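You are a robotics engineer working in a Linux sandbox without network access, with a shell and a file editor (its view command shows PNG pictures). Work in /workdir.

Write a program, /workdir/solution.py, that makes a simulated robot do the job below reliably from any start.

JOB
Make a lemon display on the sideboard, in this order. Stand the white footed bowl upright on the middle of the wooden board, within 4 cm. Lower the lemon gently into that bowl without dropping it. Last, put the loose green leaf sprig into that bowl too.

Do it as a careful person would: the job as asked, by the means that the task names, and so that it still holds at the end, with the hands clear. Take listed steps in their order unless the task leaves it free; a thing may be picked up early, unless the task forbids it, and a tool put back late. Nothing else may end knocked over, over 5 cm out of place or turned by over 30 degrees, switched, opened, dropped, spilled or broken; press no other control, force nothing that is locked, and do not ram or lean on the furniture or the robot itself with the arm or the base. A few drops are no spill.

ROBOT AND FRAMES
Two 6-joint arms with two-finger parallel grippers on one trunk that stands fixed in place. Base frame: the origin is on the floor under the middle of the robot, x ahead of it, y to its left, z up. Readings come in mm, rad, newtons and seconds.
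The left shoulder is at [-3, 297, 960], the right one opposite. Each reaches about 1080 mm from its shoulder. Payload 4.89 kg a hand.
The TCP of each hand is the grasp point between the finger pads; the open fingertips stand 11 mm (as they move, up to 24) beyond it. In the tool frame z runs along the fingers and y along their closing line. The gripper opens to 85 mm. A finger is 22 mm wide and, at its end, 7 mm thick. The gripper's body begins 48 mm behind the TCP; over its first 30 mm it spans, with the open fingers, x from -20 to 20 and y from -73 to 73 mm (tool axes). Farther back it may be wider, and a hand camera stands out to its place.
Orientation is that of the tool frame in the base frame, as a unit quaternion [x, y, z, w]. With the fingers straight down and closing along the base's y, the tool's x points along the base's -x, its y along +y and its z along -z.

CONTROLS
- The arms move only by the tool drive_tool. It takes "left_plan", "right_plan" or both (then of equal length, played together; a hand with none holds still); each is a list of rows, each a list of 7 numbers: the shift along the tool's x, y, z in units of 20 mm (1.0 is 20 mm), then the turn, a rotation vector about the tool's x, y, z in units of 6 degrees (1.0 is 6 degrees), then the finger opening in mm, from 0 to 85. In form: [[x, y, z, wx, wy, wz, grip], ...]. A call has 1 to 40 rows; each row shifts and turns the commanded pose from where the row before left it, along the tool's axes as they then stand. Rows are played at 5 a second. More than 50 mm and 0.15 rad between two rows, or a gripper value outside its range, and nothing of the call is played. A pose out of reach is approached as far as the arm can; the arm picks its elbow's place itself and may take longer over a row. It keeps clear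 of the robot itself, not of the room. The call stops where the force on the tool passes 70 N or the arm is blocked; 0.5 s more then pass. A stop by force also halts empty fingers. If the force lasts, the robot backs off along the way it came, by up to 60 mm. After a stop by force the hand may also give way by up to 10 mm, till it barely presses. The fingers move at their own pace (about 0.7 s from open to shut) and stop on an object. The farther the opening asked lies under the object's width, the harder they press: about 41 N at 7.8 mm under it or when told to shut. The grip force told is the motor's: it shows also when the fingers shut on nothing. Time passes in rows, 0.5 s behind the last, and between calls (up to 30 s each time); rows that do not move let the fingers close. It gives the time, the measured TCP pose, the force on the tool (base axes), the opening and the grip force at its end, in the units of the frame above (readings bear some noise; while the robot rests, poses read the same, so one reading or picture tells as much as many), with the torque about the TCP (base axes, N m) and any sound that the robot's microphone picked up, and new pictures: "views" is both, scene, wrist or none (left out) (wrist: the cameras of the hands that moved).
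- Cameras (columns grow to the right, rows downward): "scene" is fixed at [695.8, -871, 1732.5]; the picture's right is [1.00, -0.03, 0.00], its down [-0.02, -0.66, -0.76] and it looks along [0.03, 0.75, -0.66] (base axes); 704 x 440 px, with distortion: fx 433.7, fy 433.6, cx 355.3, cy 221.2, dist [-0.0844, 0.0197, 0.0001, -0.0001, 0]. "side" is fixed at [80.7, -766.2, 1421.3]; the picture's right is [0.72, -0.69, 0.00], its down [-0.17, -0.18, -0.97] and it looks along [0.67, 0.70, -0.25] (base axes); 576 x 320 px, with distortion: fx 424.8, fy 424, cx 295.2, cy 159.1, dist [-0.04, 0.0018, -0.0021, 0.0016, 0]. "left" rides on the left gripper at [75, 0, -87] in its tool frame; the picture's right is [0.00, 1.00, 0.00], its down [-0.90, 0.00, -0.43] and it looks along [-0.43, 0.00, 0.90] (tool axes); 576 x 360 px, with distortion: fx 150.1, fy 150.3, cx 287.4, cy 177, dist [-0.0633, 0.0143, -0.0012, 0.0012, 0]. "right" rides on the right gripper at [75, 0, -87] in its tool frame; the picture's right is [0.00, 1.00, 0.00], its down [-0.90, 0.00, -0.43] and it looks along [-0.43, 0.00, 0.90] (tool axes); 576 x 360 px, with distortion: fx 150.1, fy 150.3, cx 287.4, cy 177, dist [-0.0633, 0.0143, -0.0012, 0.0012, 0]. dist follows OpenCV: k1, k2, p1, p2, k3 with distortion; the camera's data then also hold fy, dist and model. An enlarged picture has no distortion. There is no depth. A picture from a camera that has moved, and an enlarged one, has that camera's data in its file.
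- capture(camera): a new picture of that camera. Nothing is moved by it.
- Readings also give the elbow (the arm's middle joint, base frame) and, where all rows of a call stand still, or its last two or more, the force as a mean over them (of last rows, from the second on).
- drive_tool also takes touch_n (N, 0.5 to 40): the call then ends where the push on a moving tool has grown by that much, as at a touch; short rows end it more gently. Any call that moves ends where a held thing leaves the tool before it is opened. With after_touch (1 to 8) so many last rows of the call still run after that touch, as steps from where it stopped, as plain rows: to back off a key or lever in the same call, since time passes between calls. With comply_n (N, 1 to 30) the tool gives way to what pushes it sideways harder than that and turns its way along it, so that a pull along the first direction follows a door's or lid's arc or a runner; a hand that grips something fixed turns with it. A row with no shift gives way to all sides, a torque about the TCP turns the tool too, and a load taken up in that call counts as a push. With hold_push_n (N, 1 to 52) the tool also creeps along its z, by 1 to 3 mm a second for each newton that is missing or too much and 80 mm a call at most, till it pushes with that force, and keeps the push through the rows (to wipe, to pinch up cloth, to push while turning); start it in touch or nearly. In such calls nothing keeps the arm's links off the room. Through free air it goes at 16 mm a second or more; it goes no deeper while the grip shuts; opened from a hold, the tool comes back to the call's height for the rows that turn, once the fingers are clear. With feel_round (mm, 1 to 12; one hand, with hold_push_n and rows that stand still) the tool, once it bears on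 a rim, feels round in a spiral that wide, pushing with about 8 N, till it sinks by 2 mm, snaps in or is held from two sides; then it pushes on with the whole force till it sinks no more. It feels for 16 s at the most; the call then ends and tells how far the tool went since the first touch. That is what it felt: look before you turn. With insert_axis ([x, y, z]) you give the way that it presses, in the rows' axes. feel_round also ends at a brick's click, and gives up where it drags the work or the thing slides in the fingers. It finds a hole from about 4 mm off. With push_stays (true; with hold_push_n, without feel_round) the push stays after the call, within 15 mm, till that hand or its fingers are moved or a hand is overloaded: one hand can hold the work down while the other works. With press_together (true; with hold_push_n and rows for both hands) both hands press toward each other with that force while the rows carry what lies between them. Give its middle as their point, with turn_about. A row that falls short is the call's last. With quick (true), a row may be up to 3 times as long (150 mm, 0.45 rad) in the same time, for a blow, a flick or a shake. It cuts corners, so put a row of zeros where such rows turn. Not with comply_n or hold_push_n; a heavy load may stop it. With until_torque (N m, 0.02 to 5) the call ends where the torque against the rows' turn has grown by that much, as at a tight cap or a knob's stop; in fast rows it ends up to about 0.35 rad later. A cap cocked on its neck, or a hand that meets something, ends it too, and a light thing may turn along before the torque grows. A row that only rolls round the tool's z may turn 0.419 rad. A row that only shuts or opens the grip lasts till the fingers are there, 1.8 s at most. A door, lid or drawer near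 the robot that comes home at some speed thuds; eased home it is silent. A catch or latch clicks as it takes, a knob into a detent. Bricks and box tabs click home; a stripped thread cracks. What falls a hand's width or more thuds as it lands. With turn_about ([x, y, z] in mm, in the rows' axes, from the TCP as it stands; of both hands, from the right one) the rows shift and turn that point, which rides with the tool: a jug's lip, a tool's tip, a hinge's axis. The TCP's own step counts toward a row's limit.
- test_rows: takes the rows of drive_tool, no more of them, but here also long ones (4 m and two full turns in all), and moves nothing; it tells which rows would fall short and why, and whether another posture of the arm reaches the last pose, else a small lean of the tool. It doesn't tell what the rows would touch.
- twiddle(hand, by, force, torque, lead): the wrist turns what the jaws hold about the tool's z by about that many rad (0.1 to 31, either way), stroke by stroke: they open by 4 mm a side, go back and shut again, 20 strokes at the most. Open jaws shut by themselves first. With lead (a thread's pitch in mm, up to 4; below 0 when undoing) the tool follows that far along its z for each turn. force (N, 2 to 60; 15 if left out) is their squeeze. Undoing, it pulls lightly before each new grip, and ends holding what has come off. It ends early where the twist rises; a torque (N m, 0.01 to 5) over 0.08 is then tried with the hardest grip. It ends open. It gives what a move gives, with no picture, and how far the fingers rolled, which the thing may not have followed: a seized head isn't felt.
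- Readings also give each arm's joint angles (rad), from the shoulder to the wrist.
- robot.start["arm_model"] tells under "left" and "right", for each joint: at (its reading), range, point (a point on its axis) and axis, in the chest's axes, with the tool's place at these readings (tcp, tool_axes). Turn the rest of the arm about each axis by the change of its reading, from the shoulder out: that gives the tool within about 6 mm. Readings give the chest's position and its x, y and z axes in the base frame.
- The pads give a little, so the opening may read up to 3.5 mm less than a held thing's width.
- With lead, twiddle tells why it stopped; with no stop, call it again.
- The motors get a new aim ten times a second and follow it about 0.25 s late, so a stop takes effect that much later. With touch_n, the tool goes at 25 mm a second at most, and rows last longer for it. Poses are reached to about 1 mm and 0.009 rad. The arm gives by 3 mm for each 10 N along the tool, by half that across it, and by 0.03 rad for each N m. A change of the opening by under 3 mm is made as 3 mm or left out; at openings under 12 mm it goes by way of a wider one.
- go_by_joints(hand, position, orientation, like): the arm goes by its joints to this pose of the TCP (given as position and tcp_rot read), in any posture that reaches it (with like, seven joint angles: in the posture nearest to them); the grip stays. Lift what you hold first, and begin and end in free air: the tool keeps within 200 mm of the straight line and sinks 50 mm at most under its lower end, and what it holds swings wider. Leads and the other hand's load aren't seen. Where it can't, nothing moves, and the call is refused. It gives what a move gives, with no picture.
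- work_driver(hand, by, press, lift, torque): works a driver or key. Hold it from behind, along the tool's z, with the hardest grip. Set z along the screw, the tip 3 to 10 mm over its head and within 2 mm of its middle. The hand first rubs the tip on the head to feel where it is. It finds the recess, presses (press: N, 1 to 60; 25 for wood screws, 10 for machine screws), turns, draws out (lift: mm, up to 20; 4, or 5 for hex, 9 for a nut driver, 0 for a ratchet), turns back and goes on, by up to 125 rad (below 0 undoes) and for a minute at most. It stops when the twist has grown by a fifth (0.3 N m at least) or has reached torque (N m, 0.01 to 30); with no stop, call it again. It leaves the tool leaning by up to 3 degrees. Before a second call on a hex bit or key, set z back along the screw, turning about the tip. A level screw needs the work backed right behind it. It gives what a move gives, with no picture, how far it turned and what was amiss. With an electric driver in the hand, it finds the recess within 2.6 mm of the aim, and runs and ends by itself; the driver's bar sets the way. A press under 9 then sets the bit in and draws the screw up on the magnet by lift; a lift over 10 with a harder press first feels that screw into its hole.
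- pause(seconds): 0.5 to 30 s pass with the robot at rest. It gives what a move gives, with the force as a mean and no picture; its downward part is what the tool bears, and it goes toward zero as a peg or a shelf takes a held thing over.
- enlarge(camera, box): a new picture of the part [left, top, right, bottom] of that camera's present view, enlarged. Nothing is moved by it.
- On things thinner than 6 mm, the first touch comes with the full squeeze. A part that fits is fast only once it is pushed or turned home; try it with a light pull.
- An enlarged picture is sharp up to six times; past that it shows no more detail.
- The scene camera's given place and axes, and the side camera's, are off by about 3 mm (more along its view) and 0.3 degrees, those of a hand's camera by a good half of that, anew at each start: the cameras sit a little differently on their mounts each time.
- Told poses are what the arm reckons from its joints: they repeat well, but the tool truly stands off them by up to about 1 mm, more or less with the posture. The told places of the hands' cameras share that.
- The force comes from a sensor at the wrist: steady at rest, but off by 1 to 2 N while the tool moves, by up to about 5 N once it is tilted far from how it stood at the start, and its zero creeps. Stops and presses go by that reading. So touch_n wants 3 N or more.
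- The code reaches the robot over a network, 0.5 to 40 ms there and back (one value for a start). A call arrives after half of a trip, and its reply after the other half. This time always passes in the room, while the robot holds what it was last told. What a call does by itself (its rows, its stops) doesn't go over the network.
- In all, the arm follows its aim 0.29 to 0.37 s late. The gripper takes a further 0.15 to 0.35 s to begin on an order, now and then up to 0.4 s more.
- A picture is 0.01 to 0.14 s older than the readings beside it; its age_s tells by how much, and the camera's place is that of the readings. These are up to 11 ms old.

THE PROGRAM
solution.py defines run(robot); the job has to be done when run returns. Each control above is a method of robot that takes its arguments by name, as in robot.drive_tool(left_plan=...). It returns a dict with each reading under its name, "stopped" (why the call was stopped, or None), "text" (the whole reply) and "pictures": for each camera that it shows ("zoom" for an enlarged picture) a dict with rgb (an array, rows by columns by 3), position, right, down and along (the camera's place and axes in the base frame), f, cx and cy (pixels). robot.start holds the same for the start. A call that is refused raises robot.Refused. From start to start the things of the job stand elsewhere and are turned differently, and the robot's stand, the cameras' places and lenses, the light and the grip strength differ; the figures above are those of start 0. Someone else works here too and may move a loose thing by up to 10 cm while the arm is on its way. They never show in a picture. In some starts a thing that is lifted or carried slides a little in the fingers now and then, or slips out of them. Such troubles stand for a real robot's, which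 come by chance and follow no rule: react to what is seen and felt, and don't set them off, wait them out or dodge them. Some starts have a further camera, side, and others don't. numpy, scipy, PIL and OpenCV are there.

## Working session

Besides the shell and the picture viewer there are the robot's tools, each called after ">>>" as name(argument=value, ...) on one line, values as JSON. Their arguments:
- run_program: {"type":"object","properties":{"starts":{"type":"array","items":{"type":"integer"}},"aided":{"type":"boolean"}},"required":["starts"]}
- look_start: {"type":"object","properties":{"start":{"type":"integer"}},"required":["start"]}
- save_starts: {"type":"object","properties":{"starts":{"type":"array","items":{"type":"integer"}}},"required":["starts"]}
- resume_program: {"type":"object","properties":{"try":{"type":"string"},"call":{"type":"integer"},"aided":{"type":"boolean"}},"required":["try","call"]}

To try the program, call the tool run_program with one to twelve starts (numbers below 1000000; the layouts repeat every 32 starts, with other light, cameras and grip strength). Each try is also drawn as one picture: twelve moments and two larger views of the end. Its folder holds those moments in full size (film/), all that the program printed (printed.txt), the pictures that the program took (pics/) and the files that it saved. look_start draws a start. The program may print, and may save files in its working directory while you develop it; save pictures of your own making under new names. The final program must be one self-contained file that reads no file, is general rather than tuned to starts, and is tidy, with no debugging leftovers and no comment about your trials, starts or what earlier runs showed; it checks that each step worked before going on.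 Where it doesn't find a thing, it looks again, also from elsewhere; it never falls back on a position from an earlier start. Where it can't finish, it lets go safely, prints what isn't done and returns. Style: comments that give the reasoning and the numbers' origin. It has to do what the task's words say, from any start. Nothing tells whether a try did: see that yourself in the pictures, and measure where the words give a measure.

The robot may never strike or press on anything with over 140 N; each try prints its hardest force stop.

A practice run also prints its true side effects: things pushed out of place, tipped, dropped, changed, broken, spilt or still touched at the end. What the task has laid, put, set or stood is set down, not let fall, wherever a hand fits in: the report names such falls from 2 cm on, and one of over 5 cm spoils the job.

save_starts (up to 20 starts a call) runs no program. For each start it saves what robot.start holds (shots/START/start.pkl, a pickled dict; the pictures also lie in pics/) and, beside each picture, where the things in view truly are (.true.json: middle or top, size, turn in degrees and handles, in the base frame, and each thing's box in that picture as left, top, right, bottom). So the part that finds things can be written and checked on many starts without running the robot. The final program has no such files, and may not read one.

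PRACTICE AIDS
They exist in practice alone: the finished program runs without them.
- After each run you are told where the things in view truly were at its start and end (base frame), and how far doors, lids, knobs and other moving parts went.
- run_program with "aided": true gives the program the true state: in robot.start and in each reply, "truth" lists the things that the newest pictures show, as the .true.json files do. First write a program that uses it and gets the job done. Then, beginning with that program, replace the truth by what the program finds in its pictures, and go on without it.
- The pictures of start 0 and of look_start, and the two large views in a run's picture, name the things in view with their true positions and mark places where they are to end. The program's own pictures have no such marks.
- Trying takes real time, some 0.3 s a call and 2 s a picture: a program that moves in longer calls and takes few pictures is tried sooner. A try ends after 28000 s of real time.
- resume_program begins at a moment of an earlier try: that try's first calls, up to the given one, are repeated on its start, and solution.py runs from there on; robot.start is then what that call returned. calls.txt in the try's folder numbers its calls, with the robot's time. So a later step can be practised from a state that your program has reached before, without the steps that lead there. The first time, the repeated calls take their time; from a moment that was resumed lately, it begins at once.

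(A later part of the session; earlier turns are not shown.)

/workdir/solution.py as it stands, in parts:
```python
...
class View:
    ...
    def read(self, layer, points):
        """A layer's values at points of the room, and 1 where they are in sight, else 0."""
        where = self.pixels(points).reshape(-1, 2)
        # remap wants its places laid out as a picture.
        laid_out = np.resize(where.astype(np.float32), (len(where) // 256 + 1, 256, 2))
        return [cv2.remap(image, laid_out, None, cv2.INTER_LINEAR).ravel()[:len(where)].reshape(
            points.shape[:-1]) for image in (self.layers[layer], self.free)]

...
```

>>> run_program(starts=[4097,4098,4100,4101,4103,4104,4107,4109,4113,4117,4124,4127])

```text
start 4097: the program ran to its end; ended at 363 s after 171 calls; force stops 0; side effects: none; picture: runs/030_start4097/film.png
truly, at the start (base frame, mm): footed bowl middle [1022.0, -456.0, 1005.0], turned -1.0 degrees; chopping board top [866.0, -125.0, 936.0], turned 91.0 degrees; lemon middle [881.0, 130.0, 942.0], turned 163.0 degrees; leaf sprig middle [721.0, 274.0, 921.0], turned -16.0 degrees
truly, at the end (base frame, mm): footed bowl middle [876.0, -131.0, 1027.0], turned -3.0 degrees; chopping board top [866.0, -125.0, 936.0], turned 91.0 degrees; lemon middle [828.0, -135.0, 1059.0], turned 72.0 degrees; leaf sprig middle [896.0, -121.0, 1043.0], turned -22.0 degrees
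truly, parts that move: right sideboard drawer slides from 0 (shut) to 330 (open) mm: 0 at the start, 0 to 0 on the way, 0 at the end; dial turns from 0 (shut) to 355 (open) degrees: 0 at the start, 0 to 0 on the way, 0 at the end; toaster cancel button slides from 0 (shut) to 2 (open) mm: -0 at the start, -0 to -0 on the way, -0 at the end; toaster browning dial turns from 0 (shut) to 250 (open) degrees: 100 at the start, 100 to 100 on the way, 100 at the end; toaster lever slides from 0 (shut) to 76 (open) mm: -0 at the start, -0 to -0 on the way, -0 at the end; left sideboard drawer slides from 0 (shut) to 330 (open) mm: 0 at the start, 0 to 0 on the way, 0 at the end
Done: the bowl stands 12 mm from the board's middle, with the lemon and the sprig in it.

start 4098: the program ran to its end; ended at 224 s after 112 calls; force stops 0; side effects: none; picture: runs/030_start4098/film.png
truly, at the start (base frame, mm): footed bowl middle [773.0, -351.0, 1005.0], turned -91.0 degrees; chopping board top [885.0, -26.0, 936.0], turned 90.0 degrees; lemon middle [1075.0, 413.0, 943.0], turned -69.0 degrees; leaf sprig middle [802.0, 492.0, 921.0], turned 42.0 degrees
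truly, at the end (base frame, mm): footed bowl middle [881.0, -30.0, 1027.0], turned -87.0 degrees; lemon middle [839.0, -12.0, 1059.0], turned -159.0 degrees; leaf sprig middle [893.0, -49.0, 1043.0], turned -106.0 degrees
truly, parts that move: right sideboard drawer slides from 0 (shut) to 330 (open) mm: 0 at the start, 0 to 0 on the way, 0 at the end; dial turns from 0 (shut) to 355 (open) degrees: 0 at the start, 0 to 0 on the way, 0 at the end; toaster browning dial turns from 0 (shut) to 250 (open) degrees: 100 at the start, 100 to 100 on the way, 100 at the end; toaster cancel button slides from 0 (shut) to 2 (open) mm: -0 at the start, -0 to -0 on the way, -0 at the end; toaster lever slides from 0 (shut) to 76 (open) mm: -0 at the start, -0 to -0 on the way, -0 at the end; left sideboard drawer slides from 0 (shut) to 330 (open) mm: 0 at the start, 0 to 0 on the way, 0 at the end
Done: the bowl stands 8 mm from the board's middle, with the lemon and the sprig in it.

start 4100: the program ran to its end; ended at 235 s after 124 calls; force stops 0; side effects: none; picture: runs/030_start4100/film.png
truly, at the start (base frame, mm): footed bowl middle [875.0, -404.0, 1005.0], turned 15.0 degrees; chopping board top [750.0, -26.0, 936.0], turned -177.0 degrees; lemon middle [1046.0, 318.0, 943.0], turned -49.0 degrees; leaf sprig middle [782.0, 364.0, 921.0], turned 75.0 degrees
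truly, at the end (base frame, mm): footed bowl middle [753.0, -28.0, 1027.0], turned 17.0 degrees; chopping board top [750.0, -26.0, 936.0], turned -177.0 degrees; lemon middle [705.0, -35.0, 1059.0], turned -113.0 degrees; leaf sprig middle [777.0, -14.0, 1041.0], turned 104.0 degrees
truly, parts that move: right sideboard drawer slides from 0 (shut) to 330 (open) mm: 0 at the start, 0 to 0 on the way, 0 at the end; toaster browning dial turns from 0 (shut) to 250 (open) degrees: 100 at the start, 100 to 100 on the way, 100 at the end; toaster cancel button slides from 0 (shut) to 2 (open) mm: -0 at the start, -0 to -0 on the way, -0 at the end; dial turns from 0 (shut) to 355 (open) degrees: 0 at the start, 0 to 0 on the way, 0 at the end; toaster lever slides from 0 (shut) to 76 (open) mm: -0 at the start, -0 to -0 on the way, -0 at the end; left sideboard drawer slides from 0 (shut) to 330 (open) mm: 0 at the start, 0 to 0 on the way, 0 at the end
Done: the bowl stands 2 mm from the board's middle, with the lemon and the sprig in it.

start 4101: the program ran to its end; ended at 231 s after 114 calls; force stops 0; side effects: none; picture: runs/030_start4101/film.png
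truly, at the start (base frame, mm): footed bowl middle [911.0, -352.0, 1005.0], turned -92.0 degrees; chopping board top [739.0, 40.0, 936.0], turned -89.0 degrees; lemon middle [962.0, 192.0, 943.0], turned -128.0 degrees; leaf sprig middle [740.0, 416.0, 921.0], turned 144.0 degrees
truly, at the end (base frame, mm): footed bowl middle [741.0, 32.0, 1027.0], turned -94.0 degrees; chopping board top [739.0, 40.0, 936.0], turned -88.0 degrees; lemon middle [696.0, 26.0, 1059.0], turned -140.0 degrees; leaf sprig middle [767.0, 29.0, 1038.0], turned 80.0 degrees
truly, parts that move: right sideboard drawer slides from 0 (shut) to 330 (open) mm: 0 at the start, 0 to 0 on the way, 0 at the end; dial turns from 0 (shut) to 355 (open) degrees: 0 at the start, 0 to 0 on the way, 0 at the end; toaster browning dial turns from 0 (shut) to 250 (open) degrees: 100 at the start, 100 to 100 on the way, 100 at the end; toaster lever slides from 0 (shut) to 76 (open) mm: -0 at the start, -0 to -0 on the way, -0 at the end; left sideboard drawer slides from 0 (shut) to 330 (open) mm: 0 at the start, 0 to 0 on the way, 0 at the end; toaster cancel button slides from 0 (shut) to 2 (open) mm: -0 at the start, -0 to -0 on the way, -0 at the end
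Done: the bowl stands 9 mm from the board's middle, with the lemon and the sprig in it.

start 4103: the program ran to its end; ended at 240 s after 113 calls; force stops 0; side effects: none; picture: runs/030_start4103/film.png
truly, at the start (base frame, mm): footed bowl middle [819.0, -306.0, 1005.0], turned 173.0 degrees; chopping board top [693.0, 37.0, 936.0], turned -171.0 degrees; lemon middle [945.0, 287.0, 943.0], turned 31.0 degrees; leaf sprig middle [698.0, 359.0, 921.0], turned -61.0 degrees
truly, at the end (base frame, mm): footed bowl middle [695.0, 29.0, 1027.0], turned 175.0 degrees; lemon middle [651.0, -4.0, 1061.0], turned 14.0 degrees; leaf sprig middle [703.0, 29.0, 1040.0], turned -11.0 degrees
truly, parts that move: right sideboard drawer slides from 0 (shut) to 330 (open) mm: 0 at the start, 0 to 0 on the way, 0 at the end; dial turns from 0 (shut) to 355 (open) degrees: 0 at the start, 0 to 0 on the way, 0 at the end; toaster browning dial turns from 0 (shut) to 250 (open) degrees: 99.8 at the start, 99.8 to 99.8 on the way, 99.8 at the end; toaster lever slides from 0 (shut) to 76 (open) mm: -0 at the start, -0 to -0 on the way, -0 at the end; left sideboard drawer slides from 0 (shut) to 330 (open) mm: 0 at the start, 0 to 0 on the way, 0 at the end; toaster cancel button slides from 0 (shut) to 2 (open) mm: -0 at the start, -0 to -0 on the way, -0 at the end
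Done: the bowl stands 10 mm from the board's middle, with the lemon and the sprig in it.

start 4104: the program ran to its end; ended at 225 s after 113 calls; force stops 0; side effects: none; picture: runs/030_start4104/film.png
truly, at the start (base frame, mm): footed bowl middle [827.0, -340.0, 1005.0], turned 153.0 degrees; chopping board top [808.0, 108.0, 936.0], turned -86.0 degrees; lemon middle [781.0, 411.0, 942.0], turned 83.0 degrees; leaf sprig middle [710.0, 497.0, 921.0], turned -90.0 degrees
truly, at the end (base frame, mm): footed bowl middle [809.0, 102.0, 1027.0], turned 154.0 degrees; chopping board top [808.0, 108.0, 936.0], turned -86.0 degrees; lemon middle [764.0, 109.0, 1059.0], turned 69.0 degrees; leaf sprig middle [823.0, 89.0, 1042.0], turned -90.0 degrees
truly, parts that move: right sideboard drawer slides from 0 (shut) to 330 (open) mm: 0 at the start, 0 to 0 on the way, 0 at the end; dial turns from 0 (shut) to 355 (open) degrees: 0 at the start, 0 to 0 on the way, 0 at the end; toaster lever slides from 0 (shut) to 76 (open) mm: -0 at the start, -0 to -0 on the way, -0 at the end; left sideboard drawer slides from 0 (shut) to 330 (open) mm: 0 at the start, 0 to 0 on the way, 0 at the end; toaster cancel button slides from 0 (shut) to 2 (open) mm: -0 at the start, -0 to -0 on the way, -0 at the end; toaster browning dial turns from 0 (shut) to 250 (open) degrees: 100 at the start, 100 to 100 on the way, 100 at the end
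Done: the bowl stands 7 mm from the board's middle, with the lemon and the sprig in it.

start 4107: the program ran to its end; ended at 346 s after 170 calls; force stops 0; side effects: none; picture: runs/030_start4107/film.png
truly, at the start (base frame, mm): footed bowl middle [841.0, -465.0, 1005.0], turned -92.0 degrees; chopping board top [818.0, -172.0, 936.0], turned -172.0 degrees; lemon middle [1047.0, 132.0, 943.0], turned -10.0 degrees; leaf sprig middle [736.0, 268.0, 921.0], turned 8.0 degrees
truly, at the end (base frame, mm): footed bowl middle [830.0, -176.0, 1027.0], turned -93.0 degrees; chopping board top [818.0, -172.0, 936.0], turned -172.0 degrees; lemon middle [796.0, -188.0, 1060.0], turned -104.0 degrees; leaf sprig middle [864.0, -179.0, 1040.0], turned 93.0 degrees
truly, parts that move: right sideboard drawer slides from 0 (shut) to 330 (open) mm: 0 at the start, 0 to 0 on the way, 0 at the end; dial turns from 0 (shut) to 355 (open) degrees: 0 at the start, 0 to 0 on the way, 0 at the end; toaster browning dial turns from 0 (shut) to 250 (open) degrees: 100 at the start, 100 to 100 on the way, 100 at the end; toaster cancel button slides from 0 (shut) to 2 (open) mm: -0 at the start, -0 to -0 on the way, -0 at the end; toaster lever slides from 0 (shut) to 76 (open) mm: -0 at the start, -0 to -0 on the way, -0 at the end; left sideboard drawer slides from 0 (shut) to 330 (open) mm: 0 at the start, 0 to 0 on the way, 0 at the end
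Done: the bowl stands 7 mm from the board's middle, with the lemon and the sprig in it.

start 4109: the program ran to its end; ended at 239 s after 117 calls; force stops 0; side effects: none; picture: runs/030_start4109/film.png
truly, at the start (base frame, mm): footed bowl middle [730.0, -472.0, 1005.0], turned 0.0 degrees; chopping board top [705.0, -82.0, 936.0], turned -104.0 degrees; lemon middle [870.0, 154.0, 943.0], turned 173.0 degrees; leaf sprig middle [700.0, 353.0, 921.0], turned 125.0 degrees
truly, at the end (base frame, mm): footed bowl middle [706.0, -82.0, 1027.0], turned -2.0 degrees; lemon middle [659.0, -81.0, 1060.0], turned 64.0 degrees; leaf sprig middle [732.0, -87.0, 1038.0], turned 77.0 degrees
truly, parts that move: right sideboard drawer slides from 0 (shut) to 330 (open) mm: 0 at the start, 0 to 0 on the way, 0 at the end; dial turns from 0 (shut) to 355 (open) degrees: 0 at the start, 0 to 0 on the way, 0 at the end; toaster browning dial turns from 0 (shut) to 250 (open) degrees: 100 at the start, 100 to 100 on the way, 100 at the end; toaster lever slides from 0 (shut) to 76 (open) mm: -0 at the start, -0 to -0 on the way, -0 at the end; toaster cancel button slides from 0 (shut) to 2 (open) mm: -0 at the start, -0 to -0 on the way, -0 at the end; left sideboard drawer slides from 0 (shut) to 330 (open) mm: 0 at the start, 0 to 0 on the way, 0 at the end
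Done: the bowl stands 7 mm from the board's middle, with the lemon and the sprig in it.

start 4113: the program ran to its end; ended at 242 s after 120 calls; force stops 0; side effects: none; picture: runs/030_start4113/film.png
truly, at the start (base frame, mm): footed bowl middle [841.0, -400.0, 1005.0], turned 7.0 degrees; chopping board top [799.0, -90.0, 936.0], turned 0.0 degrees; lemon middle [812.0, 373.0, 943.0], turned 81.0 degrees; leaf sprig middle [695.0, 256.0, 921.0], turned 85.0 degrees
truly, at the end (base frame, mm): footed bowl middle [802.0, -95.0, 1027.0], turned 10.0 degrees; chopping board top [799.0, -90.0, 936.0], turned 0.0 degrees; lemon middle [760.0, -74.0, 1060.0], turned 55.0 degrees; leaf sprig middle [808.0, -117.0, 1044.0], turned -105.0 degrees
truly, parts that move: right sideboard drawer slides from 0 (shut) to 330 (open) mm: 0 at the start, 0 to 0 on the way, 0 at the end; toaster cancel button slides from 0 (shut) to 2 (open) mm: -0 at the start, -0 to -0 on the way, -0 at the end; toaster browning dial turns from 0 (shut) to 250 (open) degrees: 100 at the start, 100 to 100 on the way, 100 at the end; toaster lever slides from 0 (shut) to 76 (open) mm: -0 at the start, -0 to -0 on the way, -0 at the end; left sideboard drawer slides from 0 (shut) to 330 (open) mm: 0 at the start, 0 to 0 on the way, 0 at the end; dial turns from 0 (shut) to 355 (open) degrees: 0 at the start, 0 to 0 on the way, 0 at the end
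Done: the bowl stands 10 mm from the board's middle, with the lemon and the sprig in it.

start 4117: the program ran to its end; ended at 243 s after 118 calls; force stops 0; side effects: none; picture: runs/030_start4117/film.png
truly, at the start (base frame, mm): footed bowl middle [845.0, -390.0, 1005.0], turned 177.0 degrees; chopping board top [832.0, -93.0, 936.0], turned 9.0 degrees; lemon middle [961.0, 296.0, 943.0], turned 5.0 degrees; leaf sprig middle [728.0, 175.0, 921.0], turned 146.0 degrees
truly, at the end (base frame, mm): footed bowl middle [827.0, -82.0, 1027.0], turned 177.0 degrees; chopping board top [832.0, -93.0, 936.0], turned 9.0 degrees; lemon middle [783.0, -53.0, 1060.0], turned -104.0 degrees; leaf sprig middle [830.0, -97.0, 1042.0], turned -134.0 degrees
truly, parts that move: right sideboard drawer slides from 0 (shut) to 330 (open) mm: 0 at the start, 0 to 0 on the way, 0 at the end; dial turns from 0 (shut) to 355 (open) degrees: 0 at the start, 0 to 0 on the way, 0 at the end; toaster cancel button slides from 0 (shut) to 2 (open) mm: -0 at the start, -0 to -0 on the way, -0 at the end; toaster browning dial turns from 0 (shut) to 250 (open) degrees: 100 at the start, 100 to 100 on the way, 100 at the end; toaster lever slides from 0 (shut) to 76 (open) mm: -0 at the start, -0 to -0 on the way, -0 at the end; left sideboard drawer slides from 0 (shut) to 330 (open) mm: 0 at the start, 0 to 0 on the way, 0 at the end
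Done: the bowl stands 16 mm from the board's middle, with the lemon and the sprig in it.

start 4124: the program ran to its end; ended at 282 s after 155 calls; force stops 0; side effects: none; picture: runs/030_start4124/film.png
truly, at the start (base frame, mm): footed bowl middle [1036.0, -259.0, 1005.0], turned -36.0 degrees; chopping board top [763.0, 119.0, 936.0], turned 91.0 degrees; lemon middle [1014.0, 413.0, 942.0], turned 13.0 degrees; leaf sprig middle [798.0, 488.0, 921.0], turned 21.0 degrees
truly, at the end (base frame, mm): footed bowl middle [761.0, 117.0, 1027.0], turned -39.0 degrees; chopping board top [763.0, 119.0, 936.0], turned 91.0 degrees; lemon middle [738.0, 143.0, 1060.0], turned 94.0 degrees; leaf sprig middle [776.0, 91.0, 1046.0], turned -113.0 degrees
truly, parts that move: right sideboard drawer slides from 0 (shut) to 330 (open) mm: 0 at the start, 0 to 0 on the way, 0 at the end; toaster browning dial turns from 0 (shut) to 250 (open) degrees: 100 at the start, 100 to 100 on the way, 100 at the end; toaster lever slides from 0 (shut) to 76 (open) mm: -0 at the start, -0 to -0 on the way, -0 at the end; dial turns from 0 (shut) to 355 (open) degrees: 0 at the start, 0 to 0 on the way, 0 at the end; left sideboard drawer slides from 0 (shut) to 330 (open) mm: 0 at the start, 0 to 0 on the way, 0 at the end; toaster cancel button slides from 0 (shut) to 2 (open) mm: -0 at the start, -0 to -0 on the way, -0 at the end
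Looking again: not everything could be found on the sideboard
Done: the bowl stands 5 mm from the board's middle, with the lemon and the sprig in it.

start 4127: the program ran to its end; ended at 224 s after 116 calls; force stops 0; side effects: none; picture: runs/030_start4127/film.png
truly, at the start (base frame, mm): footed bowl middle [765.0, -365.0, 1005.0], turned -176.0 degrees; chopping board top [773.0, -80.0, 936.0], turned 0.0 degrees; lemon middle [853.0, 395.0, 943.0], turned 62.0 degrees; leaf sprig middle [761.0, 386.0, 921.0], turned -7.0 degrees
truly, at the end (base frame, mm): footed bowl middle [774.0, -78.0, 1027.0], turned -176.0 degrees; lemon middle [746.0, -64.0, 1060.0], turned -162.0 degrees; leaf sprig middle [800.0, -89.0, 1046.0], turned -65.0 degrees
truly, parts that move: right sideboard drawer slides from 0 (shut) to 330 (open) mm: 0 at the start, 0 to 0 on the way, 0 at the end; toaster lever slides from 0 (shut) to 76 (open) mm: -0 at the start, -0 to -0 on the way, -0 at the end; toaster cancel button slides from 0 (shut) to 2 (open) mm: -0 at the start, -0 to -0 on the way, -0 at the end; toaster browning dial turns from 0 (shut) to 250 (open) degrees: 100 at the start, 100 to 100 on the way, 100 at the end; dial turns from 0 (shut) to 355 (open) degrees: 0 at the start, 0 to 0 on the way, 0 at the end; left sideboard drawer slides from 0 (shut) to 330 (open) mm: 0 at the start, 0 to 0 on the way, 0 at the end
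Done: the bowl stands 8 mm from the board's middle, with the lemon and the sprig in it.
```

```bash
cd /workdir && md5sum solution.py && wc -l solution.py && python3 -c "import ast;ast.parse(open('solution.py').read());print('ok')" && grep -nE "open\(|truth|pickle|imwrite|\.save\(" solution.py; ls runs | tail -14; cat runs/030_start4124/printed.txt
```

```text
2def96ac6d63275343ff7a439850cdbb  solution.py
1509 solution.py
ok
029_start162
029_start171
030_start4097
030_start4098
030_start4100
030_start4101
030_start4103
030_start4104
030_start4107
030_start4109
030_start4113
030_start4117
030_start4124
030_start4127
Looking again: not everything could be found on the sideboard
Done: the bowl stands 5 mm from the board's middle, with the lemon and the sprig in it.
```

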